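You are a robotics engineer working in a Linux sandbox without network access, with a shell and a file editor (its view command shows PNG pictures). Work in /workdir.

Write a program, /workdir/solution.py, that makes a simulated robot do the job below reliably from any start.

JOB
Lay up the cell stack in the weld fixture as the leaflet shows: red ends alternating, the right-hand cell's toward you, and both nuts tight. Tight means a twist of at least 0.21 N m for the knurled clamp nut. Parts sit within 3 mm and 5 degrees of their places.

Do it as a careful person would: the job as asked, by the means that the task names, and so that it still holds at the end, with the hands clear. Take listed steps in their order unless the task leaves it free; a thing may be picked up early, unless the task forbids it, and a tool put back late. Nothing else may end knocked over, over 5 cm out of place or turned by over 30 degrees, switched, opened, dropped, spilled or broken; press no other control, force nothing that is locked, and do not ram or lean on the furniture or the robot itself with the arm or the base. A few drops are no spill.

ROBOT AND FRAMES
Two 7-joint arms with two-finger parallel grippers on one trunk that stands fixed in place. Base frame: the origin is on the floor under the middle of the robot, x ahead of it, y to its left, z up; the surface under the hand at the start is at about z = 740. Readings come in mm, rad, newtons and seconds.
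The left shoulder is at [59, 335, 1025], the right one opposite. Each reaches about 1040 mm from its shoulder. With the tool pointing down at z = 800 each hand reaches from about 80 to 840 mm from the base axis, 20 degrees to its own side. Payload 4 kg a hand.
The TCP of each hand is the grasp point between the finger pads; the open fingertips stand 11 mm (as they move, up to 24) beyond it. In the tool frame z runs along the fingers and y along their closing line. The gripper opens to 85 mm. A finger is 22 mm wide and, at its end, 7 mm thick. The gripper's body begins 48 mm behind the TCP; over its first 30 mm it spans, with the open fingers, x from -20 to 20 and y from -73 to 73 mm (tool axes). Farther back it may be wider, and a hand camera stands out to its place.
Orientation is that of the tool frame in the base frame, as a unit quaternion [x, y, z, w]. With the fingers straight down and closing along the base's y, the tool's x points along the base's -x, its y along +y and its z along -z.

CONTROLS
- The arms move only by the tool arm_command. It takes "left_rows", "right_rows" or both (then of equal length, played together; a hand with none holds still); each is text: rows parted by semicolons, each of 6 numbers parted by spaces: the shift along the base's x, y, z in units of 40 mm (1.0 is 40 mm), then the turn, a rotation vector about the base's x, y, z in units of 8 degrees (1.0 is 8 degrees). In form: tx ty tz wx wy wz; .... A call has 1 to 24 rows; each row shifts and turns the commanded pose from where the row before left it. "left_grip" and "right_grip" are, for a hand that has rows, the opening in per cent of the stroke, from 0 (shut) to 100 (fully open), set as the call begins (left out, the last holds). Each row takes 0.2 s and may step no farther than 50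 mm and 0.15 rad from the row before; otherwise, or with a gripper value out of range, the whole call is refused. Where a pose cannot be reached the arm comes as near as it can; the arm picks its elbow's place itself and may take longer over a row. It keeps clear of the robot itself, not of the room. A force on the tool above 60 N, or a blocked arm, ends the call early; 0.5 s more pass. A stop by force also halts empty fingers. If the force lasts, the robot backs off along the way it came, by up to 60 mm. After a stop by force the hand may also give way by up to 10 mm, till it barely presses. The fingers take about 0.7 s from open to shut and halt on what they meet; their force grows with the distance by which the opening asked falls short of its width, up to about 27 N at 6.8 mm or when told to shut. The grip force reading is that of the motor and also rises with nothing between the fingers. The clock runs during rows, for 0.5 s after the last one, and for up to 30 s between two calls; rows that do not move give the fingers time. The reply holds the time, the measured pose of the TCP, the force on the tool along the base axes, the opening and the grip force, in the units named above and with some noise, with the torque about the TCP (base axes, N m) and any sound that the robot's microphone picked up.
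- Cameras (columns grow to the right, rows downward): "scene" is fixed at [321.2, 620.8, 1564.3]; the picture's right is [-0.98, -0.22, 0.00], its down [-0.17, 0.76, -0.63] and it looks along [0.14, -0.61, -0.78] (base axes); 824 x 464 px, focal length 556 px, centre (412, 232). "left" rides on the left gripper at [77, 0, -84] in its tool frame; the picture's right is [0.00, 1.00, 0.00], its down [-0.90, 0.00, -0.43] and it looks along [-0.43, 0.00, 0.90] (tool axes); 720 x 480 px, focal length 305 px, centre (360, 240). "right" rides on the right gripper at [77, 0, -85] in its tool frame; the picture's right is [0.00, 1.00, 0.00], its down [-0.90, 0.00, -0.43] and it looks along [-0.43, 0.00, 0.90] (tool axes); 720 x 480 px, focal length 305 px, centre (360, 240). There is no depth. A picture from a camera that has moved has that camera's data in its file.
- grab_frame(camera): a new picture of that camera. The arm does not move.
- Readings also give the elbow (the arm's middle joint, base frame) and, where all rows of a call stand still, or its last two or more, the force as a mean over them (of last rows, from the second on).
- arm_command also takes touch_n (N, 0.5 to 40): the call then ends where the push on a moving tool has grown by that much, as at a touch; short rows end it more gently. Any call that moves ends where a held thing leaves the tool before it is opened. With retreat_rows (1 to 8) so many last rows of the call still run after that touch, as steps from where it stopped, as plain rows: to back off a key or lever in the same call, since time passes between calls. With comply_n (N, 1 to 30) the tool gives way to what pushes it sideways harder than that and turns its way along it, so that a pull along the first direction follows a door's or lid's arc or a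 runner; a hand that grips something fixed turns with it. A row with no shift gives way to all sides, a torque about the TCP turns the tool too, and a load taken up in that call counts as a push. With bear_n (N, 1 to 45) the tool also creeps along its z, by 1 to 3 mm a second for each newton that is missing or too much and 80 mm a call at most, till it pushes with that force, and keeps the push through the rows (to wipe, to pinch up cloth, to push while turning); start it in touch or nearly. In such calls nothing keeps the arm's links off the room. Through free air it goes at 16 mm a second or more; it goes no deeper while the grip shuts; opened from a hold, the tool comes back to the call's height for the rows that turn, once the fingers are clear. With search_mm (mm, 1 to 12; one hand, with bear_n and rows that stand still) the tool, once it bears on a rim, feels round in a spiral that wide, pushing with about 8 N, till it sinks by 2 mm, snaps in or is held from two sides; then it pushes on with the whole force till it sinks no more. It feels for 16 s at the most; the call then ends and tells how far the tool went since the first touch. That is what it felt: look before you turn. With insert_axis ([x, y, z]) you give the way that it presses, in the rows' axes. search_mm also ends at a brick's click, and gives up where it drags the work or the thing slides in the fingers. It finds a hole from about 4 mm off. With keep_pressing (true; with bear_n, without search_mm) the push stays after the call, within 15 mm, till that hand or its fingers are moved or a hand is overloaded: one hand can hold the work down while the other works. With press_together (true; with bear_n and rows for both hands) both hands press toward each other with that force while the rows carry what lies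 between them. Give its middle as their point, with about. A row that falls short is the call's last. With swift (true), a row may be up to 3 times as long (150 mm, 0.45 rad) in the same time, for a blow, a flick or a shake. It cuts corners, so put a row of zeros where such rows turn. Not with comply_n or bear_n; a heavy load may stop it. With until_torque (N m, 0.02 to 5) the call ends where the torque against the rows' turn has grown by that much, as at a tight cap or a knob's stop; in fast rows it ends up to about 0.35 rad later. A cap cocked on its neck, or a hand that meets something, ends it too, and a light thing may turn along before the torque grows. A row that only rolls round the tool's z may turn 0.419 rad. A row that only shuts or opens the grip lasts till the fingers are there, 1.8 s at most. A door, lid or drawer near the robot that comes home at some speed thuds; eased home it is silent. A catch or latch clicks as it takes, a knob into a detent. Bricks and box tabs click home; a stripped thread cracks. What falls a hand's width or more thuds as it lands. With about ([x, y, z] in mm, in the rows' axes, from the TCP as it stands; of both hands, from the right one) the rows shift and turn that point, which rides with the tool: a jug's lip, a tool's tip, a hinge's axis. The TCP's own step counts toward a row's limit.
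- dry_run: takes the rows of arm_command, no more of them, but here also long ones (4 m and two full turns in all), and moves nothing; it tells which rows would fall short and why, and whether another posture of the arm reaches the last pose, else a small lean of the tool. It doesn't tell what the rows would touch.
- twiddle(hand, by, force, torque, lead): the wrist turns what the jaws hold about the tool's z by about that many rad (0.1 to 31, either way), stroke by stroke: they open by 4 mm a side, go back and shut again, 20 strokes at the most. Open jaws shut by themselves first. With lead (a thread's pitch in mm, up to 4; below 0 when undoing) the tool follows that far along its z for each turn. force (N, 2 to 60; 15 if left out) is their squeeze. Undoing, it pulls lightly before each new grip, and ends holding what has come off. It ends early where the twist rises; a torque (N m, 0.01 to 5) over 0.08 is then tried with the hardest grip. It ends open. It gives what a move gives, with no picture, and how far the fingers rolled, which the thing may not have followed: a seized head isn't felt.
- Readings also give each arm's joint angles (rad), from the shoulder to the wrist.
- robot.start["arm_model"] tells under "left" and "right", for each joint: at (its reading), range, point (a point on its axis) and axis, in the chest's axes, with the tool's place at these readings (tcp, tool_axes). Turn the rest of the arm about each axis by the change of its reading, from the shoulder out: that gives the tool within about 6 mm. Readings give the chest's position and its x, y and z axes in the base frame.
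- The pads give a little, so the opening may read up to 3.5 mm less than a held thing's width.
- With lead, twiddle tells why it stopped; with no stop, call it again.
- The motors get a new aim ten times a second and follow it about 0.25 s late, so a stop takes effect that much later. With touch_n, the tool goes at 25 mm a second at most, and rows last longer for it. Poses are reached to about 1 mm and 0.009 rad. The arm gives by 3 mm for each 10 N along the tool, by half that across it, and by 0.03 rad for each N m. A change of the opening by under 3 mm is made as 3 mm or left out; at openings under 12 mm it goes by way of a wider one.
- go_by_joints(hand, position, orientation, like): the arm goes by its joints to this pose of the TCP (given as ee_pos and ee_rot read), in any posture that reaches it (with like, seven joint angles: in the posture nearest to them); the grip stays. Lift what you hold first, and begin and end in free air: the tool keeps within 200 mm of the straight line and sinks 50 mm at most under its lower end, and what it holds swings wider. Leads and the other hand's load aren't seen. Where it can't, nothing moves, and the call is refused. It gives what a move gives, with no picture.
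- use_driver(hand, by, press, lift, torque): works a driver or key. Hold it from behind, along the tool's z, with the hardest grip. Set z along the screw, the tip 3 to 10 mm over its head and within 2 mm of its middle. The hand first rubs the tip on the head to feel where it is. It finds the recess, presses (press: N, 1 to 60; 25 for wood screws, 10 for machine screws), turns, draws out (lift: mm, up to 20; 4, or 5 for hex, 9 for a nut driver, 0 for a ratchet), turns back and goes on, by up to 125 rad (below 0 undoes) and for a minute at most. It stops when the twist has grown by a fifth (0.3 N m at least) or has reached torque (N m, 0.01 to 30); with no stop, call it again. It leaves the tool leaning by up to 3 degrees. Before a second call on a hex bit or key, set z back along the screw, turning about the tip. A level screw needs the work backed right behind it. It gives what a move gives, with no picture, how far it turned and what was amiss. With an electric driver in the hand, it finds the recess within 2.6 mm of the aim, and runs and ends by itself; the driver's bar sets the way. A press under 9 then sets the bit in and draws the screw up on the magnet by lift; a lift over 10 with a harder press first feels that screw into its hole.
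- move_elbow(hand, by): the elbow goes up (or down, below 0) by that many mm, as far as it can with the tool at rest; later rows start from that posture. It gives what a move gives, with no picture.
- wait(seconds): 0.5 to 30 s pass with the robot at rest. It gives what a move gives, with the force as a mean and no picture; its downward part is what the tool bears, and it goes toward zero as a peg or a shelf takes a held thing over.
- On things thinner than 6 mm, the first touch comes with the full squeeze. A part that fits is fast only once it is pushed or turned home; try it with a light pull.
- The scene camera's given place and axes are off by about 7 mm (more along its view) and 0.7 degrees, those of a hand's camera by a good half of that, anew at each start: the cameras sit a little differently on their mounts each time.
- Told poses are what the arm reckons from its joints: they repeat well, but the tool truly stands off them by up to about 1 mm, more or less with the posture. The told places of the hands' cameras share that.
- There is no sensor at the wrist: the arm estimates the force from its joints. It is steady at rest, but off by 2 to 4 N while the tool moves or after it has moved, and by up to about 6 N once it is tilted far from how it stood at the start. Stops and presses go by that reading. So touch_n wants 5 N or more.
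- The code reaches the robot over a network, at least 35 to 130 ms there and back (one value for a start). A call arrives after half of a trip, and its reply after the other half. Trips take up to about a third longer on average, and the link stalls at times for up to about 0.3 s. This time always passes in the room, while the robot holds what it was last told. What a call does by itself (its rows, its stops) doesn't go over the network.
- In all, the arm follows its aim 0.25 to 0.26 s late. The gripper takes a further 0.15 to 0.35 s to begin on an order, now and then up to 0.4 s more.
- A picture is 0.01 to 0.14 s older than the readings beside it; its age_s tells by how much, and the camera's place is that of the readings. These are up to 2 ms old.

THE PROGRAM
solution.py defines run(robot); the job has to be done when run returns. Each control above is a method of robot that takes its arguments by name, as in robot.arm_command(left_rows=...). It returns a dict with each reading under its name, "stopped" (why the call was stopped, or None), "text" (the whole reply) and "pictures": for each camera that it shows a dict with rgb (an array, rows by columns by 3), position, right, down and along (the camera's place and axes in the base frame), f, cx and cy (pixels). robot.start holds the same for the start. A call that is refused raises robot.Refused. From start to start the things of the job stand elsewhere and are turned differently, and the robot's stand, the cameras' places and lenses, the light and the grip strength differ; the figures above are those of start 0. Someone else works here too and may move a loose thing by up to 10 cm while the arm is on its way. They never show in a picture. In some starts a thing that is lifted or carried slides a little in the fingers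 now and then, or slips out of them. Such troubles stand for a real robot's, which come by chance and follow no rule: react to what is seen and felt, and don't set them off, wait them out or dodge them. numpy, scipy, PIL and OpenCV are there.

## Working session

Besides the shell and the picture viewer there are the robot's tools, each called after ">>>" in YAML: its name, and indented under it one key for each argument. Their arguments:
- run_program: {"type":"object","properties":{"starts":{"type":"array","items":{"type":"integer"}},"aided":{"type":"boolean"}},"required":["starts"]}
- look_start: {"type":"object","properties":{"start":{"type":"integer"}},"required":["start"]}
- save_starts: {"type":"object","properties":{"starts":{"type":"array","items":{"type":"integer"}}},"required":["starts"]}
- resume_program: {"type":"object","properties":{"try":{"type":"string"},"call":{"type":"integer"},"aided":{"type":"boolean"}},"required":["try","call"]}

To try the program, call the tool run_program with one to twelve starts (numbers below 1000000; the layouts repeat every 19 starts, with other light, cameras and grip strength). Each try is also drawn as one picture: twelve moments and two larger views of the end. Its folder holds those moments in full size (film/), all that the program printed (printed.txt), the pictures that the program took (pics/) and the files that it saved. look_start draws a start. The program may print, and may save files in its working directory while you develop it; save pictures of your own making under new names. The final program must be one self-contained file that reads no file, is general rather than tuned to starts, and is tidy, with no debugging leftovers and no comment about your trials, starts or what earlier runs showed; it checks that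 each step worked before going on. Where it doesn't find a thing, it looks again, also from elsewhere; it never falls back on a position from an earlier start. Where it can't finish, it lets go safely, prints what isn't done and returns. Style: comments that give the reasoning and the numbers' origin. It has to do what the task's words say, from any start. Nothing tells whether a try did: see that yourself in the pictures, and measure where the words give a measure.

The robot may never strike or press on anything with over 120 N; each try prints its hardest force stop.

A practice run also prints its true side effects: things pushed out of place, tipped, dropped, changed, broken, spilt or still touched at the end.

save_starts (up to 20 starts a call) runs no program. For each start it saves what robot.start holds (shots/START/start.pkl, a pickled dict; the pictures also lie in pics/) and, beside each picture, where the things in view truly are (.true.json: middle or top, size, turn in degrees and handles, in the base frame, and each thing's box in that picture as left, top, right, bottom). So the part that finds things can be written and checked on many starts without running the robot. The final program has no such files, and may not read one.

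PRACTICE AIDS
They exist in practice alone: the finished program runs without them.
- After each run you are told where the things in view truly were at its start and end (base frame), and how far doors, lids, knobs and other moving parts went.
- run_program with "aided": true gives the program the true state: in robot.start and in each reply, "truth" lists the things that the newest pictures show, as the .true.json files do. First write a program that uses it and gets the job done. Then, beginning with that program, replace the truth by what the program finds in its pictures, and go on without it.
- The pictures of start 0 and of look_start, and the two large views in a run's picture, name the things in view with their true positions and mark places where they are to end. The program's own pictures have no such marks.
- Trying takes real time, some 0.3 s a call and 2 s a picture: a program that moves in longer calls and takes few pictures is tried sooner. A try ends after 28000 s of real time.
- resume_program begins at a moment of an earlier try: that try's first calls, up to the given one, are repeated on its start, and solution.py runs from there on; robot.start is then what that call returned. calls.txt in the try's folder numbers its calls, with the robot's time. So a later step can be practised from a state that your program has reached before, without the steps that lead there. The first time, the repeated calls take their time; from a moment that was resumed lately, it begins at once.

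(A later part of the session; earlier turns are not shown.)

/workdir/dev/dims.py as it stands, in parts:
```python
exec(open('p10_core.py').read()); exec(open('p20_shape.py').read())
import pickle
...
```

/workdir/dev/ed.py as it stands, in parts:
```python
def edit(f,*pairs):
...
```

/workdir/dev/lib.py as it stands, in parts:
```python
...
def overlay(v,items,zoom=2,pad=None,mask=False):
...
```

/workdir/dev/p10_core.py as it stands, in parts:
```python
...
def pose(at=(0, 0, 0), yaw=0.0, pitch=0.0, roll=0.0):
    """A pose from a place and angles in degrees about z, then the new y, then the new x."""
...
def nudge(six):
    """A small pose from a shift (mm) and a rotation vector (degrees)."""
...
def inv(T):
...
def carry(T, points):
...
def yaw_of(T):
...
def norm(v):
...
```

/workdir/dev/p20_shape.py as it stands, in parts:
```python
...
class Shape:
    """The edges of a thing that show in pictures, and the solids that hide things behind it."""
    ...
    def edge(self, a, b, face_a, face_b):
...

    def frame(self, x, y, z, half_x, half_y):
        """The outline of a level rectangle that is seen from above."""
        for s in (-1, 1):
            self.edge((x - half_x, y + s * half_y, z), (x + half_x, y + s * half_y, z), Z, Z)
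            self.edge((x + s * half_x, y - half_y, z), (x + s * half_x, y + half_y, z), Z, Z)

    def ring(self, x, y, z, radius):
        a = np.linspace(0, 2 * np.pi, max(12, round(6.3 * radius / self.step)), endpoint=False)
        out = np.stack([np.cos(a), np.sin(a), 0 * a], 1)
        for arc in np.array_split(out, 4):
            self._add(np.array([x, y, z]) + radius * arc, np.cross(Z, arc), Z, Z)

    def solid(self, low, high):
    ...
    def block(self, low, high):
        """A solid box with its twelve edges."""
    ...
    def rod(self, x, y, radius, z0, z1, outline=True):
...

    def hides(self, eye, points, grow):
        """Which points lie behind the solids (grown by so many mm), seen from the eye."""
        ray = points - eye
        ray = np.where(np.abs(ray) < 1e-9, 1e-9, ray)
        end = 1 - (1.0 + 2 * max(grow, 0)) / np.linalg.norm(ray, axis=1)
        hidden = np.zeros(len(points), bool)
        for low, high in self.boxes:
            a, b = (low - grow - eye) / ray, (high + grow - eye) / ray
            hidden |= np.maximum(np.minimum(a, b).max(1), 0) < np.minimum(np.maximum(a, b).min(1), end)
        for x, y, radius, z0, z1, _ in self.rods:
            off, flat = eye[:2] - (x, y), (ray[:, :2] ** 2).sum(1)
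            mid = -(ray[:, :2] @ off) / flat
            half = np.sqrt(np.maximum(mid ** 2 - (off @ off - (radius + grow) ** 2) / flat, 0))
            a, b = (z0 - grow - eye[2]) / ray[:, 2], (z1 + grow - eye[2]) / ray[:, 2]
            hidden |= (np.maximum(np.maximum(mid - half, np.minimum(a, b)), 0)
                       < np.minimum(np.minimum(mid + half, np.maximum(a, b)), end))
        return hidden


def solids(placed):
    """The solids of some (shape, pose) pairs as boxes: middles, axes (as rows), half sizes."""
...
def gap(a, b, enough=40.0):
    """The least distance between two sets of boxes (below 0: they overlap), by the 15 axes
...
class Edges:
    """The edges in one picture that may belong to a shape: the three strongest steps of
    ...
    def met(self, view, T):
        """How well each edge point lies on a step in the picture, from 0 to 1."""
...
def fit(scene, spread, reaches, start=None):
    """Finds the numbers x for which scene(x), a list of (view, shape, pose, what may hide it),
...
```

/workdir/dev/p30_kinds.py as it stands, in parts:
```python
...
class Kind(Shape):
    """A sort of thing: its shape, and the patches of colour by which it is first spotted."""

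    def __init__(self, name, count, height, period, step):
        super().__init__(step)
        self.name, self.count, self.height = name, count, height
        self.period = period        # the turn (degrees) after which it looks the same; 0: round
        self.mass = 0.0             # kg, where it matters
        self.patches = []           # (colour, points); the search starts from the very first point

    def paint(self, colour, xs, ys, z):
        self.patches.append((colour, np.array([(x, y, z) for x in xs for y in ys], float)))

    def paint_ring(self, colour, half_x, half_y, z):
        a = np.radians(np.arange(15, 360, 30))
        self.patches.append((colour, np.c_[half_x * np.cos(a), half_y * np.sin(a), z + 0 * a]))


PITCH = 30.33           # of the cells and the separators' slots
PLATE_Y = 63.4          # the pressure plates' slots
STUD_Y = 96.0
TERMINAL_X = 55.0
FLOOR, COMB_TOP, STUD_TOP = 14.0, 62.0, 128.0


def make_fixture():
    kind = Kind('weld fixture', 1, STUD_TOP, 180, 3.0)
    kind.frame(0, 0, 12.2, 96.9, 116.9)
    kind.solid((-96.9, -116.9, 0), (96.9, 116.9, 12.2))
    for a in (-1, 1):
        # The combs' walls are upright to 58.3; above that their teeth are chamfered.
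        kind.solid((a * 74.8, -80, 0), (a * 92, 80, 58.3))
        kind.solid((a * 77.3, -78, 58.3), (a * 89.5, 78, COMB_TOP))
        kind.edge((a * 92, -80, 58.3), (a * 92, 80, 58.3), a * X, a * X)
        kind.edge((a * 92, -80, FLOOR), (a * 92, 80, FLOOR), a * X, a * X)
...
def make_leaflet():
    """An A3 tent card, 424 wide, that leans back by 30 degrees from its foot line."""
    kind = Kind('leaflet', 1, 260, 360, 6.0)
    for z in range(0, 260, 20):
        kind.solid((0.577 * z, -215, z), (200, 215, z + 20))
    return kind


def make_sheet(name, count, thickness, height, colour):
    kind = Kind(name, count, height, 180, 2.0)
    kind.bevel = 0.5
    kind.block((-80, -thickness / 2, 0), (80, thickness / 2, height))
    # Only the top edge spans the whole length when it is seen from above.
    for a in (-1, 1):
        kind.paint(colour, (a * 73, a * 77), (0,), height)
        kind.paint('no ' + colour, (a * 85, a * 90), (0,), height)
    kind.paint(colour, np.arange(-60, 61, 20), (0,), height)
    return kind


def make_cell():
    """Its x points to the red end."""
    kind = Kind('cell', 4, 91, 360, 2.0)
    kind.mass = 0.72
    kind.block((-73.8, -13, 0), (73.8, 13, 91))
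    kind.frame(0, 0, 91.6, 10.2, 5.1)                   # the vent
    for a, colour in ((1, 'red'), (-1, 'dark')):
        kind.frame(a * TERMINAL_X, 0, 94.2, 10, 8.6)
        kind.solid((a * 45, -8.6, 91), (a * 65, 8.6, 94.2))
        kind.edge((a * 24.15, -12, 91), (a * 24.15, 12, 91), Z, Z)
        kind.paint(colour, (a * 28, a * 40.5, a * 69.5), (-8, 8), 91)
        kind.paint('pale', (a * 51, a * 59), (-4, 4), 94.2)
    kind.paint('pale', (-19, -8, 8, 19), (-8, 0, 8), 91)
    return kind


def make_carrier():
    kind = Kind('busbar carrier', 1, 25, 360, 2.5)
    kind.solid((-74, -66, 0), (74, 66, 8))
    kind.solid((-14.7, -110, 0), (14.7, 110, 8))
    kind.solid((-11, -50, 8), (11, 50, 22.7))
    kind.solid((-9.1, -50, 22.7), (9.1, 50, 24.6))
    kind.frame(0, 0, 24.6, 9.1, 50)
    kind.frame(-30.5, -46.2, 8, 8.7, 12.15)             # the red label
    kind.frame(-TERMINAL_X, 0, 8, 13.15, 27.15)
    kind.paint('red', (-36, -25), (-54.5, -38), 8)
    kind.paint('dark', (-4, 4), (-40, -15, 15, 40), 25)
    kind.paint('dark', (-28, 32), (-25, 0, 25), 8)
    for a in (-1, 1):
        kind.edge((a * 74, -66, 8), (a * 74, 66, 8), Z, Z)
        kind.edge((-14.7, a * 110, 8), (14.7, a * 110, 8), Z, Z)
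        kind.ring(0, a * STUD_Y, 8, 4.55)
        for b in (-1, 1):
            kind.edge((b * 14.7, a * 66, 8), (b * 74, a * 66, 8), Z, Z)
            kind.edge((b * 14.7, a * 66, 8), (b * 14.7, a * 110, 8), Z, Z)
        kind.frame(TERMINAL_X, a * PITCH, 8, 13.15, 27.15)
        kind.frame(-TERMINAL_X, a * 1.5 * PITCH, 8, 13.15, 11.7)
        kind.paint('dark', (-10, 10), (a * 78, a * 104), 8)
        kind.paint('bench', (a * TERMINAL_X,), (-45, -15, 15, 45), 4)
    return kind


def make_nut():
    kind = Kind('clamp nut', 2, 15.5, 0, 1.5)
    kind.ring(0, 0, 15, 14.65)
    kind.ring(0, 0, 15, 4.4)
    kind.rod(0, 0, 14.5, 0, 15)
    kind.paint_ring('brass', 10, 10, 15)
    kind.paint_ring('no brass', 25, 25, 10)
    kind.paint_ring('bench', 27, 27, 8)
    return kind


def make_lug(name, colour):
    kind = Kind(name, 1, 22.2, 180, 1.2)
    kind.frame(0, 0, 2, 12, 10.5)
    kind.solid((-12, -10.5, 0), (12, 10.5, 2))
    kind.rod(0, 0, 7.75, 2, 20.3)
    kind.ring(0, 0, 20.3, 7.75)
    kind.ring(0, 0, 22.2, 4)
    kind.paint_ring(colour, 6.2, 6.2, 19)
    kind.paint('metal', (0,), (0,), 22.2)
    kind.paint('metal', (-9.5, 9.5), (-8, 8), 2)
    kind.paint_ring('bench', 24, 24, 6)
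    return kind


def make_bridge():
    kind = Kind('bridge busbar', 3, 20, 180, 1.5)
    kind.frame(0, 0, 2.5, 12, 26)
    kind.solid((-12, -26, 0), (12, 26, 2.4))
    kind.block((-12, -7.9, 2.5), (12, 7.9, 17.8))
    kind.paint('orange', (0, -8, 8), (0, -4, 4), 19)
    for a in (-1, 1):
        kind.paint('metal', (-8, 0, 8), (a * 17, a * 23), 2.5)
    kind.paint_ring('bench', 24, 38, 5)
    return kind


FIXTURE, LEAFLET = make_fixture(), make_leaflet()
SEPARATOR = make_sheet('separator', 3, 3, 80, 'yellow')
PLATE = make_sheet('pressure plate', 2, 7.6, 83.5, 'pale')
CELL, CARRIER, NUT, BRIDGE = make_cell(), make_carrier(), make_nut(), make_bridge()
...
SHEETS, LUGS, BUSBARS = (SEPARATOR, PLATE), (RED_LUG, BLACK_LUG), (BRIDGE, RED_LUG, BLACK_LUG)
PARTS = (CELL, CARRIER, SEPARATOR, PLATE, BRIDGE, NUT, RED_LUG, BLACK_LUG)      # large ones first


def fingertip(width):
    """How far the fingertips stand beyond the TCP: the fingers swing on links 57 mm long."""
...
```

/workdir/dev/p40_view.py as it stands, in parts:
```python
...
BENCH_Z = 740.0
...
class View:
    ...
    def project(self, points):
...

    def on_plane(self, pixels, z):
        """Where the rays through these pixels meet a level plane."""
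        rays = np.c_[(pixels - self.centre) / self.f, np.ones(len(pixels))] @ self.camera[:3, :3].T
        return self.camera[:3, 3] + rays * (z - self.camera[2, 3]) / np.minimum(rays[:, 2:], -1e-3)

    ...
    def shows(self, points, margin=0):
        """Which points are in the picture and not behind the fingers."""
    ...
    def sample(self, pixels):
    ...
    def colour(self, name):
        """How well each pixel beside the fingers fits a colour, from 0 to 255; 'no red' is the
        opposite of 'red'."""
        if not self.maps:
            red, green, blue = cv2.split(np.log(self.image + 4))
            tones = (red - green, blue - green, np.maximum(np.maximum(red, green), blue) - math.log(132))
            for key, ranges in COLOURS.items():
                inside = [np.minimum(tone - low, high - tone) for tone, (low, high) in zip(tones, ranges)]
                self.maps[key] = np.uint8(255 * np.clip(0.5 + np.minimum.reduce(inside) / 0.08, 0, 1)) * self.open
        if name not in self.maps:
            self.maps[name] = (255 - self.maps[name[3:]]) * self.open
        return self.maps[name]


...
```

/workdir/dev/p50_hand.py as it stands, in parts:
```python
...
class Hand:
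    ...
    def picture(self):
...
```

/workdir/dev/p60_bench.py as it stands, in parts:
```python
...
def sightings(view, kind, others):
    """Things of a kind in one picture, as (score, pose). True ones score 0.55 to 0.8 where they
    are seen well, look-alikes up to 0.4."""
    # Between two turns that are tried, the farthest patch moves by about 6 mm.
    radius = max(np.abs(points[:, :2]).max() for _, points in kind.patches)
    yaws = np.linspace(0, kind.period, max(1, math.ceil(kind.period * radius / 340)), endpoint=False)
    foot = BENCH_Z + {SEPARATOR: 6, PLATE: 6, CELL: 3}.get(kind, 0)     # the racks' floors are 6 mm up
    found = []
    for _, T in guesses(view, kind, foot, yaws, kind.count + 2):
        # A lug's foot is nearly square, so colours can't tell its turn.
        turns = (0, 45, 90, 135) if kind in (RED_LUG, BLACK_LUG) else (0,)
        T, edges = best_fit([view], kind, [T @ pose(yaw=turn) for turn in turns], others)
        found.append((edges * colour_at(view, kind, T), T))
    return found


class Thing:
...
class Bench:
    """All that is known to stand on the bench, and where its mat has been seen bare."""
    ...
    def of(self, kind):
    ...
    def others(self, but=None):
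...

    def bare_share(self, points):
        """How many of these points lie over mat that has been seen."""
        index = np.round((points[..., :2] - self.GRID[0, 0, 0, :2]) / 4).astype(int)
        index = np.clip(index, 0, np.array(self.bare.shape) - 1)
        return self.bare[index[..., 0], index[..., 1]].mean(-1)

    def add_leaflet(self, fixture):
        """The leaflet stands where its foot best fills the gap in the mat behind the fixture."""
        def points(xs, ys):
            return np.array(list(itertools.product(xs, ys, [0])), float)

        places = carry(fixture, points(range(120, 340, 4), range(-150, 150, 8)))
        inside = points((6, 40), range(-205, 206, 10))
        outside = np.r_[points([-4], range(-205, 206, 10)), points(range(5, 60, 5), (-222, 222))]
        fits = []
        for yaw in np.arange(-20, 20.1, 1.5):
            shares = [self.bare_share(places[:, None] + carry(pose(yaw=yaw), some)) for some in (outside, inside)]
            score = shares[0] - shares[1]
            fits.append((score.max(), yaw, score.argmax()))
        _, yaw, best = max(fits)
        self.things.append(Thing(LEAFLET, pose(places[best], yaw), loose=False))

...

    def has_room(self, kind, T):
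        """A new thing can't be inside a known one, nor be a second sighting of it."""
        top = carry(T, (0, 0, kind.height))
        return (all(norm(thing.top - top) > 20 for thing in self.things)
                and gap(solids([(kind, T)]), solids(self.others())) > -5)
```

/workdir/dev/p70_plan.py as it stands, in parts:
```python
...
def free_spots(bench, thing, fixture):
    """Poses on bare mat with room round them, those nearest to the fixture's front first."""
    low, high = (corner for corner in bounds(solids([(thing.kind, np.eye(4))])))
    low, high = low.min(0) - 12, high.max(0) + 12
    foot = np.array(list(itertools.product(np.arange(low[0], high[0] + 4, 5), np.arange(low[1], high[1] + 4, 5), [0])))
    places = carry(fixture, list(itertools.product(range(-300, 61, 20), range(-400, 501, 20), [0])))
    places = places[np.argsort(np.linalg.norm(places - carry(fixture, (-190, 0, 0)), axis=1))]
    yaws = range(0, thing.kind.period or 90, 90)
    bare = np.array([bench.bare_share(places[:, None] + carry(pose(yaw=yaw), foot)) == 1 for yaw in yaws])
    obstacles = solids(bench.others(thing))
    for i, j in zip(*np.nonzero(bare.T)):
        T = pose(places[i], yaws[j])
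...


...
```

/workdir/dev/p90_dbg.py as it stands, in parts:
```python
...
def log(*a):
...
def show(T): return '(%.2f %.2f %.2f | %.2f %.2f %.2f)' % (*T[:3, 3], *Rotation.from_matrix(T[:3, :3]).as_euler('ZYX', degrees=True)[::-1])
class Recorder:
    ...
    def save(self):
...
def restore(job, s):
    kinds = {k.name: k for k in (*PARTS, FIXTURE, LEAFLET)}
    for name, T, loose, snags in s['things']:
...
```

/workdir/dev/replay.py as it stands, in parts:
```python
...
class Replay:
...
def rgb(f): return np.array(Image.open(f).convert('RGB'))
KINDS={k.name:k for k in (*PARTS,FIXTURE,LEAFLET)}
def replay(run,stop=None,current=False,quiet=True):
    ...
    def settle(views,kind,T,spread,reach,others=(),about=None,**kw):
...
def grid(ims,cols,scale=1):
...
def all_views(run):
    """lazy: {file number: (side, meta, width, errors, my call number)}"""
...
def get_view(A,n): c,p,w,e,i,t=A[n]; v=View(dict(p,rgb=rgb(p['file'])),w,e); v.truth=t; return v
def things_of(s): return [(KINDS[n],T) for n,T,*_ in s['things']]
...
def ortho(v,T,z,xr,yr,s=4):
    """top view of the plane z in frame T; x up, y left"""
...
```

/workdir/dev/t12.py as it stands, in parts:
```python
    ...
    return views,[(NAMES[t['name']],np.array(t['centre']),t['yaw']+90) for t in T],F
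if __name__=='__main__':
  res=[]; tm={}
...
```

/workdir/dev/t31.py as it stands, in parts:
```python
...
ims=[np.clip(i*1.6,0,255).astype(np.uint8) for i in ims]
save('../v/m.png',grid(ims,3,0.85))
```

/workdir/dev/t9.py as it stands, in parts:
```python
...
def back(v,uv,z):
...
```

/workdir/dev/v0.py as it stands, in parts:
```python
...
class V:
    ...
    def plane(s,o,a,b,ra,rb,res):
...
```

View /workdir/v/m.png

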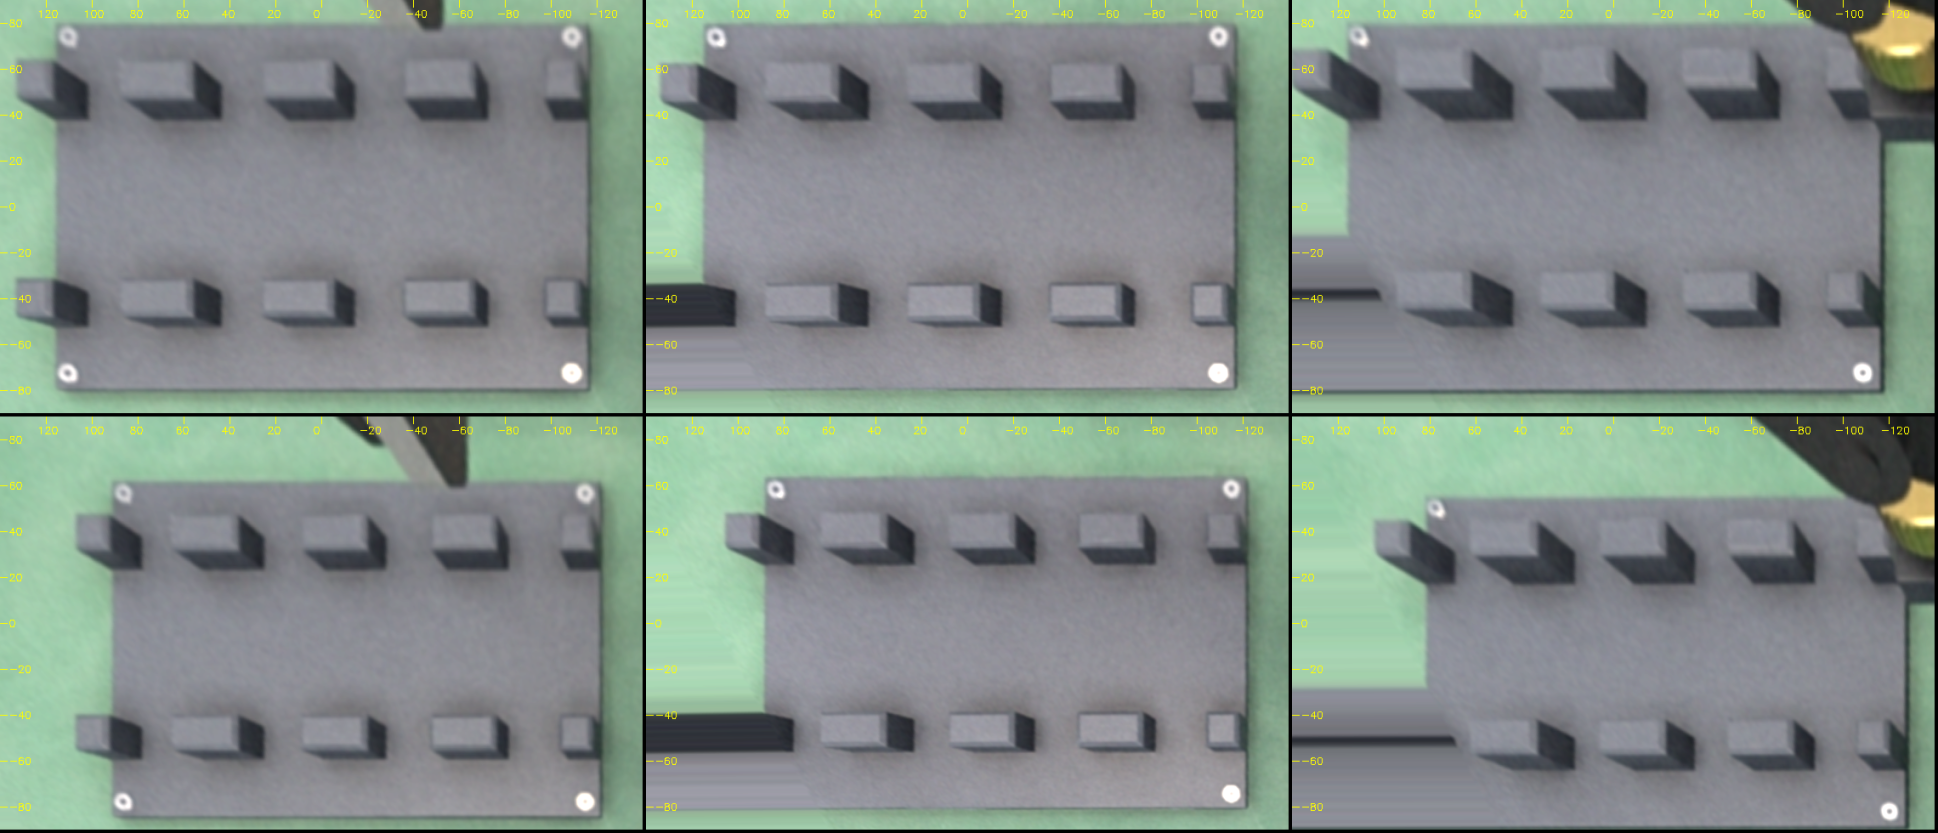

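```bash
cd /workdir/dev && cat > t32.py <<'EOF'
from replay import *
def rack(hx,hy,zb,zt,r0,r1,teeth):
    k=Shape(3.0); k.frame(0,0,zb,hx,hy); k.solid((-hx,-hy,0),(hx,hy,zb))
    for a in (-1,1):
        for y0,y1 in teeth: k.block((a*r0,y0,zb),(a*r1,y1,zt))
    return k
def sym(t): return t+[(-b,-a) for a,b in t if a>0]
def score(k,T,vs,others): 
    o=[]
    for v in vs:
        e=Edges(v,k,T,2,others); o.append(e.met(v,T).sum()/(len(e.points)+5))
    return np.mean(o)
for run,ns,at,p0,mk in (('019_start10',(214,216,218,220,223,226),(45,-261,0),[74,99.5,5.5,29.5,37,53,2,5],lambda p:rack(*p[:6],sym([(p[6],40-p[6]),(40+p[6],80-p[7]),(80+p[7],p[1])]))),
                        ('020_start4',(619,372,603,646,526,497),(35,270,0),[80,116,5.5,20,37,53,14.5,0],lambda p:rack(*p[:6],sym([(p[6]-29,29-p[6]),(29+p[6],87-p[6]),(87+p[6],p[1])])))):
    A,S=all_views(run); F=things_of(S[min(S)])[0][1]; vs=[get_view(A,n) for n in ns]; T=F@pose(at); p=np.array(p0,float)
    for it in range(3):
        x,_=fit(lambda x:[(v,K,T@nudge(x),()) for v in vs] if (K:=mk(p)) else 0,(2,2,1e-3,1e-3,1e-3,.3),(3,2)); T=T@nudge(x)
        for i in range(len(p)):
            ds=np.arange(-1.5,1.6,.5)/(1+it); sc=[score(mk(p+d*np.eye(len(p))[i]),T,vs,()) for d in ds]; p[i]+=ds[np.argmax(sc)]
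        print(run,p,show(inv(F)@T),round(max(sc),2))
EOF
python3 t32.py
cat > t33.py <<'EOF'
from replay import *
out={}
for run in ('020_start4','020_start2','020_start8','019_start10','019_start11','020_start12','020_start6'):
    A,S=all_views(run); th=things_of(S[min(S)])
    for n in sorted(A)[:16]:
        v=get_view(A,n); eye=v.camera[:3,3]
        for k,T in th:
            if k not in (PLATE,CELL,SEPARATOR): continue
            for s in (-1,1):
                P=carry(T,[(x,s*k.boxes[0][1][1],z) for x in (-68,-60,60,68) for z in (35,50,65,75)]); nrm=T[:3,1]*s
                ok=v.shows(P,3)&(((eye-P)@nrm)/np.linalg.norm(eye-P,axis=1)>.2)
                for k2,T2 in th:
                    if T2 is not T: ok&=~k2.hides(carry(inv(T2),eye),carry(inv(T2),P),3)
                if ok.any():
                    c=np.log(v.sample(v.project(P[ok])[None])[0].clip(0)+4); out.setdefault(k.name,[]).append(np.c_[c[:,0]-c[:,1],c[:,2]-c[:,1],c.max(1)-np.log(132)])
for k,c in out.items():
    c=np.concatenate(c); print(k,len(c)); print(np.percentile(c,[1,5,25,50,75,95,99],axis=0).T)
EOF
python3 t33.py
```

```text
019_start10 [74.5 99.5  5.5 30.  37.5 53.   2.5  5. ] (45.68 -260.46 0.00 | -0.00 -0.00 -0.01) 0.38
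019_start10 [ 74.5  100.     4.75  30.    37.25  52.75   2.5    5.  ] (45.61 -260.29 0.00 | -0.00 -0.00 -0.03) 0.39
019_start10 [ 75.   100.     4.42  30.17  37.42  52.75   2.33   5.  ] (45.59 -260.22 0.00 | -0.00 -0.00 0.00) 0.4
020_start4 [ 79.5 116.    5.   21.   37.   53.   14.5  -1.5] (35.51 270.00 0.00 | -0.00 0.00 -0.02) 0.59
020_start4 [ 79.75 116.     5.    21.    37.    53.    14.25  -2.25] (35.43 269.88 0.00 | 0.00 0.00 -0.01) 0.6
020_start4 [ 79.75 116.     5.    21.    37.17  52.83  14.25  -2.75] (35.44 270.01 0.00 | 0.00 0.00 0.00) 0.6
cell 2033
[[-1.54 -1.39 -1.   -0.85 -0.63 -0.27 -0.11]
 [ 0.14  0.25  0.46  0.51  0.57  0.65  0.69]
 [-0.71 -0.59 -0.42 -0.25 -0.17 -0.02  0.06]]
separator 943
[[ 0.1   0.11  0.14  0.16  0.17  0.18  0.19]
 [-0.86 -0.82 -0.78 -0.75 -0.68 -0.64 -0.6 ]
 [-0.64 -0.52 -0.39 -0.22 -0.08  0.04  0.09]]
pressure plate 1235
[[-0.27 -0.21 -0.17 -0.13 -0.06  0.01  0.08]
 [-0.37 -0.17 -0.13 -0.09 -0.03  0.02  0.05]
 [-0.72 -0.56 -0.41 -0.31 -0.23 -0.08  0.02]]
```

```bash
cd /workdir/dev && mkdir -p ../bak/c && cp p*.py ../bak/c/
python3 - <<'EOF'
from ed import edit
edit('p20_shape.py',('''    def hides(self, eye, points, grow):
        """Which points lie behind the solids (grown by so many mm), seen from the eye."""
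        ray = points - eye
        ray = np.where(np.abs(ray) < 1e-9, 1e-9, ray)
        end = 1 - (1.0 + 2 * max(grow, 0)) / np.linalg.norm(ray, axis=1)
        hidden = np.zeros(len(points), bool)
        for low, high in self.boxes:
            a, b = (low - grow - eye) / ray, (high + grow - eye) / ray
            hidden |= np.maximum(np.minimum(a, b).max(1), 0) < np.minimum(np.maximum(a, b).min(1), end)
        for x, y, radius, z0, z1, _ in self.rods:
            off, flat = eye[:2] - (x, y), (ray[:, :2] ** 2).sum(1)
            mid = -(ray[:, :2] @ off) / flat
            half = np.sqrt(np.maximum(mid ** 2 - (off @ off - (radius + grow) ** 2) / flat, 0))
            a, b = (z0 - grow - eye[2]) / ray[:, 2], (z1 + grow - eye[2]) / ray[:, 2]
            hidden |= (np.maximum(np.maximum(mid - half, np.minimum(a, b)), 0)
                       < np.minimum(np.minimum(mid + half, np.maximum(a, b)), end))
        return hidden
''','''    def meets(self, eye, ray, grow):
        """After how many of its lengths each ray from the eye meets the solids, grown by so many mm."""
        ray = np.where(np.abs(ray) < 1e-9, 1e-9, ray)
        spans = []
        for low, high in self.boxes:
            a, b = (low - grow - eye) / ray, (high + grow - eye) / ray
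            spans.append((np.minimum(a, b).max(1), np.maximum(a, b).min(1)))
        for x, y, radius, z0, z1, _ in self.rods:
            off, flat = eye[:2] - (x, y), (ray[:, :2] ** 2).sum(1)
            mid = -(ray[:, :2] @ off) / flat
            half = np.sqrt(np.maximum(mid ** 2 - (off @ off - (radius + grow) ** 2) / flat, 0))
            a, b = (z0 - grow - eye[2]) / ray[:, 2], (z1 + grow - eye[2]) / ray[:, 2]
            spans.append((np.maximum(mid - half, np.minimum(a, b)), np.minimum(mid + half, np.maximum(a, b))))
        return np.min([np.where(np.maximum(start, 0) < end, start, np.inf) for start, end in spans], 0)

    def hides(self, eye, points, grow):
        """Which points lie behind the solids, seen from the eye."""
        ray = points - eye
        return self.meets(eye, ray, grow) < 1 - (1.0 + 2 * max(grow, 0)) / np.linalg.norm(ray, axis=1)
'''),
('''    def frame(self, x, y, z, half_x, half_y):
        """The outline of a level rectangle that is seen from above."""
        for s in (-1, 1):
            self.edge((x - half_x, y + s * half_y, z), (x + half_x, y + s * half_y, z), Z, Z)
            self.edge((x + s * half_x, y - half_y, z), (x + s * half_x, y + half_y, z), Z, Z)

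    def ring(self, x, y, z, radius):''','''    def frame(self, x, y, z, half_x, half_y, face=Z):
        """The outline of a level rectangle that is seen from one side only."""
        for s in (-1, 1):
            self.edge((x - half_x, y + s * half_y, z), (x + half_x, y + s * half_y, z), face, face)
            self.edge((x + s * half_x, y - half_y, z), (x + s * half_x, y + half_y, z), face, face)

    def ring(self, x, y, z, radius, face=Z):'''),
("np.cross(Z, arc), Z, Z)","np.cross(Z, arc), face, face)"))
edit('p30_kinds.py',('''    def __init__(self, name, count, height, period, step):
        super().__init__(step)
        self.name, self.count, self.height = name, count, height
''','''    def __init__(self, name, count, height, period, step, colours):
        super().__init__(step)
        self.name, self.count, self.height, self.colours = name, count, height, colours
'''),
('''the very first point

    def paint(self, colour, xs, ys, z):
        self.patches.append((colour, np.array([(x, y, z) for x in xs for y in ys], float)))
''','''the very first point
        self.skin = []              # (colour, point, normal) on all sides, to find it when it has fallen

    def paint(self, colour, xs, ys, z):
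        self.patches.append((colour, np.array([(x, y, z) for x in xs for y in ys], float)))
        if colour in self.colours:
            self.skin += [(colour, point, Z) for point in self.patches[-1][1]]
'''),
('''z + 0 * a]))

''','''z + 0 * a]))

    def coat(self, colour, low, high, faces):
        """Skin along the rims of some of a box's faces, which are given by their normals."""
        low, high = np.array(low, float), np.array(high, float)
        for face in faces:
            lines = [[(a, b)[int(n > 0)]] if n else np.linspace(a + 2, b - 2, 2 + int((b - a) / 22))
                     for a, b, n in zip(low, high, face)]
            self.skin += [(colour, point, face) for point in np.array(list(itertools.product(*lines)))
                          if (np.minimum(point - low, high - point) < 2.1).sum() > 1]

    def coat_rod(self, colour, radius, z0, z1):
        for out in (pose(yaw=yaw)[:3, 0] for yaw in range(0, 360, 36)):
            self.skin += [(colour, radius * out + z * Z, out) for z in (z0 + 2, z1 - 2)]
            self.skin += [(colour, (radius - 2) * out + z * Z, face) for z, face in ((z0, -Z), (z1, Z))]

'''),
("STUD_TOP, 180, 3.0)","STUD_TOP, 180, 3.0, ('slate', 'cream', 'pale'))"),
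("260, 360, 6.0)","260, 360, 6.0, ('grey', 'dark', 'blue', 'red', 'yellow', 'metal'))"),
('''def make_sheet(name, count, thickness, height, colour):
    kind = Kind(name, count, height, 180, 2.0)
    kind.bevel = 0.5
    kind.block((-80, -thickness / 2, 0), (80, thickness / 2, height))
''','''RACK_FLOOR = 5.0


def make_rack(name, half_x, half_y, height, slots):
    """Two rows of teeth on a base. slots: for each its y, its half width and the kind it takes."""
    kind = Kind(name, 1, height, 180, 3.0, ('dark',))
    kind.slots = slots
    kind.frame(0, 0, RACK_FLOOR, half_x, half_y)
    kind.solid((-half_x, -half_y, 0), (half_x, half_y, RACK_FLOOR))
    walls = [-half_y] + [y + a * half for y, half, _ in slots for a in (-1, 1)] + [half_y]
    for a, y0, y1 in ((a, *tooth) for a in (-1, 1) for tooth in zip(walls[::2], walls[1::2])):
        kind.block((a * 37.3, y0, RACK_FLOOR), (a * 52.8, y1, height))
    return kind


def make_sheet(name, count, thickness, height, colour, face_colour):
    kind = Kind(name, count, height, 180, 2.0, (face_colour,))
    kind.bevel = 0.5
    kind.block((-80, -thickness / 2, 0), (80, thickness / 2, height))
    kind.coat(face_colour, *kind.boxes[0], (Y, -Y))
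'''),
('''4, 91, 360, 2.0)
    kind.mass = 0.72
    kind.block((-73.8, -13, 0), (73.8, 13, 91))
''','''4, 91, 360, 2.0, ('blue', 'pale', 'red', 'dark'))
    kind.mass = 0.72
    kind.block((-73.8, -13, 0), (73.8, 13, 91))
    kind.coat('blue', *kind.boxes[0], (X, -X, Y, -Y, -Z))
'''),
('''1, 25, 360, 2.5)
''','''1, 25, 360, 2.5, ('dark', 'red'))
    kind.coat('dark', (-74, -66, 0), (74, 66, 8), (Z, -Z))
    kind.coat('dark', (-14.7, -110, 0), (14.7, 110, 8), (Z, -Z))
'''),
('''15.5, 0, 1.5)
    kind.ring(0, 0, 15, 14.65)
    kind.ring(0, 0, 15, 4.4)
    kind.rod(0, 0, 14.5, 0, 15)
''','''15.5, 0, 1.5, ('brass',))
    for z, face in ((15, Z), (0.5, -Z)):
        kind.ring(0, 0, z, 14.65, face)
        kind.ring(0, 0, z, 4.4, face)
    kind.rod(0, 0, 14.5, 0, 15)
    kind.coat_rod('brass', 14, 0, 15)
'''),
('''22.2, 180, 1.2)
    kind.frame(0, 0, 2, 12, 10.5)
    kind.solid((-12, -10.5, 0), (12, 10.5, 2))
    kind.rod(0, 0, 7.75, 2, 20.3)
''','''22.2, 180, 1.2, (colour, 'metal'))
    kind.frame(0, 0, 2, 12, 10.5)
    kind.frame(0, 0, 0, 12, 10.5, -Z)
    kind.solid((-12, -10.5, 0), (12, 10.5, 2))
    kind.coat('metal', *kind.boxes[0], (-Z,))
    kind.rod(0, 0, 7.75, 2, 20.3)
    kind.coat_rod(colour, 7.5, 3, 20.3)
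'''),
('''3, 20, 180, 1.5)
    kind.frame(0, 0, 2.5, 12, 26)
    kind.solid((-12, -26, 0), (12, 26, 2.4))
    kind.block((-12, -7.9, 2.5), (12, 7.9, 17.8))
''','''3, 20, 180, 1.5, ('orange', 'metal'))
    kind.frame(0, 0, 2.5, 12, 26)
    kind.frame(0, 0, 0, 12, 26, -Z)
    kind.solid((-12, -26, 0), (12, 26, 2.4))
    kind.coat('metal', *kind.boxes[0], (-Z,))
    kind.block((-12, -7.9, 2.5), (12, 7.9, 17.8))
    kind.coat('orange', *kind.boxes[1], (X, -X, Y, -Y))
'''),
("80, 'yellow')","80, 'yellow', 'yellow')"),("83.5, 'pale')","83.5, 'pale', 'grey')"),
('''# large ones first
''','''# large ones first
RACKS = (make_rack('sheet rack', 75, 100, 30, [(y, 5, PLATE) if abs(y) == 80 else (y, 2.3, SEPARATOR) for y in range(-80, 81, 40)]),
         make_rack('cell rack', 80, 116, 21, [(y, 14.25, CELL) for y in range(-87, 88, 58)]))
'''))
edit('p40_view.py',("""           'dark':""","""           'grey': ((-0.19, 0.18), (-0.18, 0.22), (-0.6, 9)),
           'blue': ((-9, -0.35), (0.28, 9), (-9, 9)),
           'dark':"""),
('''    def on_plane(self, pixels, z):
        """Where the rays through these pixels meet a level plane."""
        rays = np.c_[(pixels - self.centre) / self.f, np.ones(len(pixels))] @ self.camera[:3, :3].T
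''','''    def rays(self, pixels):
        """For each pixel, the step along its line of sight that goes 1 mm deeper into the picture."""
        return np.c_[(pixels - self.centre) / self.f, np.ones(len(pixels))] @ self.camera[:3, :3].T

    def on_plane(self, pixels, z):
        """Where the rays through these pixels meet a level plane."""
        rays = self.rays(pixels)
'''),
('''        if not self.maps:
            red, green, blue = cv2.split(np.log(self.image + 4))
''','''        if not self.maps:
            red, green, blue = cv2.split(np.log(self.image + 4))
'''))
edit('p60_bench.py',("foot = BENCH_Z + {SEPARATOR: 6, PLATE: 6, CELL: 3}.get(kind, 0)     # the racks' floors are 6 mm up","foot = BENCH_Z + RACK_FLOOR * {SEPARATOR: 1, PLATE: 1, CELL: 0.6}.get(kind, 0)      # a cell may be out of its rack"),
('''    def bare_share(self, points):
        """How many of these points lie over mat that has been seen."""
        index = np.round((points[..., :2] - self.GRID[0, 0, 0, :2]) / 4).astype(int)
        index = np.clip(index, 0, np.array(self.bare.shape) - 1)
        return self.bare[index[..., 0], index[..., 1]].mean(-1)
''','''    def is_bare(self, points):
        """Which of these points lie over mat that has been seen."""
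        index = np.round((points[..., :2] - self.GRID[0, 0, 0, :2]) / 4).astype(int)
        index = np.clip(index, 0, np.array(self.bare.shape) - 1)
        return self.bare[index[..., 0], index[..., 1]]

    def add_rack(self, rack, views):
        """A rack is where the most things stand in its slots and no mat shows through its base."""
        starts = [pose((*thing.pose[:2, 3], BENCH_Z), yaw_of(thing.pose)) @ pose((0, -y, 0))
                  for y, _, kind in rack.slots for thing in self.of(kind)]
        base = np.array(list(itertools.product((-60, 0, 60), np.linspace(*np.array(rack.boxes[0])[:, 1], 20), [0])))

        def merit(T):
            filled = sum(norm(start[:3, 3] - T[:3, 3]) < 8 for start in starts)
            return filled - 5 * self.is_bare(carry(T, base)).mean() - 5 * (not self.has_room(rack, T, fixed=True))

        if starts:
            T = max(starts, key=merit)
            some = [view for view in views if view.shows(T[:3, 3])] or views
            T, edges = settle(some, rack, T, (3, 2, 1e-3, 1e-3, 1e-3, 1), 4, self.others())
            log('  rack', edges, show(inv(self.things[0].pose) @ T))  # dbg
            self.things.append(Thing(rack, T, loose=False))
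'''),
("self.bare_share(places[:, None] + carry(pose(yaw=yaw), some)) for","self.is_bare(places[:, None] + carry(pose(yaw=yaw), some)).mean(1) for"),
('''    def has_room(self, kind, T):
        """A new thing can't be inside a known one, nor be a second sighting of it."""
        top = carry(T, (0, 0, kind.height))
        return (all(norm(thing.top - top) > 20 for thing in self.things)
                and gap(solids([(kind, T)]), solids(self.others())) > -5)
''','''    def has_room(self, kind, T, fixed=False):
        """A new thing can't be inside a known one, nor be a second sighting of it."""
        things = [thing for thing in self.things if not (fixed and thing.loose)]
        top = carry(T, (0, 0, kind.height))
        return (all(norm(thing.top - top) > 20 for thing in self.of(kind))
                and gap(solids([(kind, T)]), solids([(thing.kind, thing.pose) for thing in things])) > -5)
'''))
edit('p70_plan.py',("bench.bare_share(places[:, None] + carry(pose(yaw=yaw), foot)) == 1 for","bench.is_bare(places[:, None] + carry(pose(yaw=yaw), foot)).all(1) for"))
EOF
cat > p65_fallen.py <<'EOF'


# ---------------------------------------------------------------- finding a thing that has fallen

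class Clues:
    """What one picture says about a missing thing. A pixel of one of its colours counts 1 for
    it, but only 0.2 if what is known to be there has that colour too; any other counts -1."""

    def __init__(self, view, colours, bench):
        self.view = view
        pixels = np.stack(np.meshgrid(*[np.arange(1, n, 3) for n in view.size]), -1)
        eye, rays = view.camera[:3, 3], view.rays(pixels.reshape(-1, 2))
        ground = view.on_plane(pixels.reshape(-1, 2), BENCH_Z)
        depths = [np.where(bench.is_bare(ground), 1e4, 2e4), np.full(len(rays), 1.5e4)]
        depths += [kind.meets(carry(inv(T), eye), rays @ T[:3, :3], 1.5) for kind, T in bench.others()]
        owner, self.depth = (cv2.resize(np.float32(one).reshape(pixels.shape[:2]), tuple(view.size), interpolation=cv2.INTER_NEAREST)
                             for one in (np.argmin(depths, 0), np.min(depths, 0)))
        known = np.zeros_like(view.open)
        # Where the mat has not been seen, there may be any dull thing.
        for n, names in enumerate([('bench',), ('grey', 'dark')] + [kind.colours for kind, _ in bench.others()]):
            known = np.where(owner == n, np.max([view.colour(name) for name in names], 0), known)
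        self.worth = np.float16([(view.colour(name) / 255 * (2 - 0.8 * known / 255) - 1) * view.open for name in colours])

    def at(self, points, colours):
        """The worth of points that have the colours of these numbers; 0 where they are hidden."""
        seen = points @ np.float32(self.view.back[:3, :3].T) + np.float32(self.view.back[:3, 3])
        column, row = ((seen[..., i] * self.view.f / np.maximum(seen[..., 2], 1) + self.view.centre[i] + 0.5).astype(np.int32)
                       for i in (0, 1))
        shown = (column > 0) & (column < self.view.size[0]) & (row > 0) & (row < self.view.size[1])
        column, row = column * shown, row * shown
        return self.worth[colours, row, column] * (shown & (seen[..., 2] < self.depth[row, column] + 4))


def fallen_guesses(clues, kind, near, radius):
    """Poses of any tilt at which a thing's skin covers the most clues, best first. They are
    climbed toward from many random ones, set where the pictures agree on one of its colours."""
    chance = np.random.default_rng(0)
    colours, points, normals = (np.array(part) for part in zip(*kind.skin))
    colours = np.array([kind.colours.index(name) for name in colours])
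    points = points - kind.height / 2 * Z

    def merit(places, turns):
        axes = np.float32(turns.as_matrix()).transpose(0, 2, 1)
        skin = np.float32(points) @ axes + np.float32(places[:, None])
        total = -np.clip((BENCH_Z - skin[..., 2]) / 4, 0, 1).sum(1) * len(clues)
        for one in clues:
            sight = one.view.camera[:3, 3] - places
            facing = turns.inv().apply(sight / np.linalg.norm(sight, axis=1, keepdims=True)) @ normals.T
            total = total + (one.at(skin, colours) * np.maximum(facing, 0)).sum(1)
        return total / len(points) / len(clues)

    places = near + chance.uniform((-radius, -radius, 2), (radius, radius, 130), (int(4 * radius ** 2), 3))
    votes = np.max([sum(one.at(np.float32(places), n).astype(float) for one in clues) for n in set(colours)], 0)
    places = np.tile(places[np.argsort(-votes)[:200]], (30, 1))
    turns = Rotation.random(len(places), chance)
    scores, size = merit(places, turns), np.abs(points).max()
    for count, step in zip(np.geomspace(300, 24, 18).astype(int), np.geomspace(14, 0.7, 18)):
        best = np.argsort(-scores)[:count]
        family = np.repeat(best, 3000 // count)
        # Each pose is one of its own family, and is replaced by the best of it.
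        scale = chance.uniform(0, 1, (len(family), 1)) * (np.arange(len(family)) % (3000 // count) > 0)[:, None]
        places = places[family] + chance.normal(0, step * (size / 80) ** 0.5, (len(family), 3)) * scale
        turns = Rotation.from_rotvec(chance.normal(0, step / (size * 30) ** 0.5, (len(family), 3)) * scale) * turns[family]
        scores = merit(places, turns)
        best = scores.reshape(count, -1).argmax(1) + np.arange(count) * (3000 // count)
        places, turns, scores = places[best], turns[best], scores[best]
    return [(scores[n], nudge([*places[n], *turns[n].as_rotvec(degrees=True)]) @ pose(-kind.height / 2 * Z))
            for n in np.argsort(-scores)]
EOF
cat > t34.py <<'EOF'
from replay import *
def bench_of(s,drop=None):
    b=Bench()
    for n,T,loose,*_ in s['things']: b.things.append(Thing(KINDS[n],T,loose))
    b.bare=np.unpackbits(s['bare'])[:b.bare.size].reshape(b.bare.shape).astype(bool)
    return b
if __name__=='__main__':
  ims=[]
  for run,snap,ns,kind in (('020_start2',184,(160,162,164),SEPARATOR),('019_start10',229,(214,216,218),PLATE)):
    A,S=all_views(run); print(list(S)); s=S[min(k for k in S if k>=snap)]; b=bench_of(s); b0=bench_of(S[min(S)])
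    sv=[get_view(A,n) for n in sorted(A)[:16]]
    for r in RACKS: b0.add_rack(r,sv); b.things.append(b0.things[-1])
    vs_=[get_view(A,n) for n in ns]; t=time.time(); cl=[Clues(v,kind.colours,b) for v in vs_]; t1=time.time()
    near=b.things[0].pose[:3,3]+(45,-220,0)
    G=fallen_guesses(cl,kind,near,180); print(t1-t,time.time()-t1)
    for sc,T in G[:24:3]:
        T2,e=settle(vs_,kind,T,(4,4,4,3,3,3),5,b.others(),T@pose((0,0,kind.height/2)))
        print(round(sc,3),show(T@pose((0,0,kind.height/2))),e,show(inv(T)@T2))
    ims+=[overlay(v,[(kind,G[0][1],b.others())]+[(k,T,b.others(t)) for t in b.things for k,T in [(t.kind,t.pose)] if k in RACKS],1) for v in vs_]
    ims+=[np.uint8(127+127*c.worth[0].astype(float))[::-1,::-1,None].repeat(3,2) for c in cl]
  save('../v/m.png',grid(ims,3,.7))
EOF
sed -i 's/KINDS={k.name:k for k in (\*PARTS,FIXTURE,LEAFLET)}/KINDS={k.name:k for k in (*PARTS,*RACKS,FIXTURE,LEAFLET)}/' replay.py; sed -i 's/(\*PARTS, FIXTURE, LEAFLET)/(*PARTS, *RACKS, FIXTURE, LEAFLET)/' p90_dbg.py; python3 t34.py
```

```text
[36, 56, 87, 118, 132, 184]
[0 0s]   rack [0.54 0.53 0.51 0.51 0.48 0.46 0.65 0.48 0.42] (44.92 -260.38 0.00 | 0.00 -0.00 -0.12)
[0 0s]   rack [0.48 0.41 0.37 0.48 0.29 0.15 0.36 0.32 0.18 0.4  0.38 0.46] (34.99 212.09 0.00 | -0.00 -0.00 0.07)
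1.952915906906128 1.1757380962371826
0.4 (681.22 -310.82 764.34 | 67.59 -3.21 8.41) [0.58 0.35 0.43] (1.91 17.28 6.38 | 13.73 0.67 -2.36)
0.386 (682.08 -314.86 766.02 | -62.76 -3.95 4.03) [0.15 0.11 0.41] (3.64 -9.64 3.59 | -6.59 -2.43 0.97)
0.365 (684.74 -308.09 763.56 | 58.17 -1.27 9.52) [0.08 0.19 0.27] (-0.66 -0.69 0.91 | -0.96 -1.38 0.05)
0.353 (685.37 -312.87 769.17 | 102.37 7.37 8.24) [0.73 0.72 0.74] (-2.91 -2.34 -0.42 | -9.51 1.41 6.65)
0.336 (682.04 -317.53 768.26 | 56.68 -0.78 -173.31) [0.17 0.08 0.2 ] (-1.06 3.36 -1.33 | 2.82 -0.11 1.07)
0.308 (680.88 -315.44 772.17 | -53.64 -6.39 3.20) [0.14 0.09 0.36] (4.60 -7.23 3.82 | -5.11 -1.39 1.30)
0.273 (682.71 -327.68 764.74 | -60.23 -4.06 2.19) [0.17 0.12 0.11] (2.01 1.65 -1.72 | -0.92 -1.47 2.85)
0.26 (668.58 -285.78 763.09 | 57.06 -0.84 36.36) [0.1  0.1  0.11] (-0.99 2.20 1.44 | 0.78 2.86 -4.19)
[36, 40, 68, 97, 101, 131, 164, 178, 229]
[0 0s]   rack [0.43 0.39 0.35 0.38 0.29 0.42 0.55 0.49 0.38] (45.98 -260.77 0.00 | -0.00 -0.00 0.32)
[0 0s]   rack [0.53 0.55 0.49 0.39 0.52 0.52 0.53 0.36 0.37 0.37 0.49] (35.11 269.89 0.00 | 0.00 0.00 0.07)
1.1878230571746826 1.1741445064544678
0.299 (689.73 -239.12 759.10 | 88.09 7.64 -8.24) [0.7  0.41 0.41] (-5.87 2.37 0.44 | -0.60 -1.10 -7.45)
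0.258 (694.39 -239.56 761.49 | -74.97 2.04 173.64) [0.34 0.37 0.09] (5.73 -5.23 1.43 | 0.19 -1.01 -1.79)
0.248 (690.04 -235.49 778.83 | 75.86 2.91 176.51) [0.27 0.24 0.31] (6.15 7.14 1.03 | 4.74 -3.92 2.99)
0.246 (624.86 -227.00 784.61 | -102.68 -7.41 169.53) [0.2  0.1  0.28] (-0.07 1.94 2.09 | 2.46 -0.94 -2.28)
0.237 (689.00 -234.82 782.88 | -106.64 3.13 177.21) [0.26 0.22 0.32] (-0.21 2.42 -0.25 | 6.31 4.68 -3.05)
0.234 (649.14 -235.97 763.17 | -103.63 -0.13 171.12) [0.15 0.15 0.19] (2.75 0.71 -2.79 | 4.81 -1.02 -0.35)
0.228 (638.44 -272.37 766.74 | 57.81 1.73 56.05) [0.06 0.07 0.06] (-3.19 2.49 -0.46 | 1.55 1.76 0.41)
0.227 (661.04 -272.21 783.32 | 92.07 -21.84 -92.73) [0.11 0.19 0.08] (-5.99 -2.09 -3.70 | 0.66 2.24 2.24)
```

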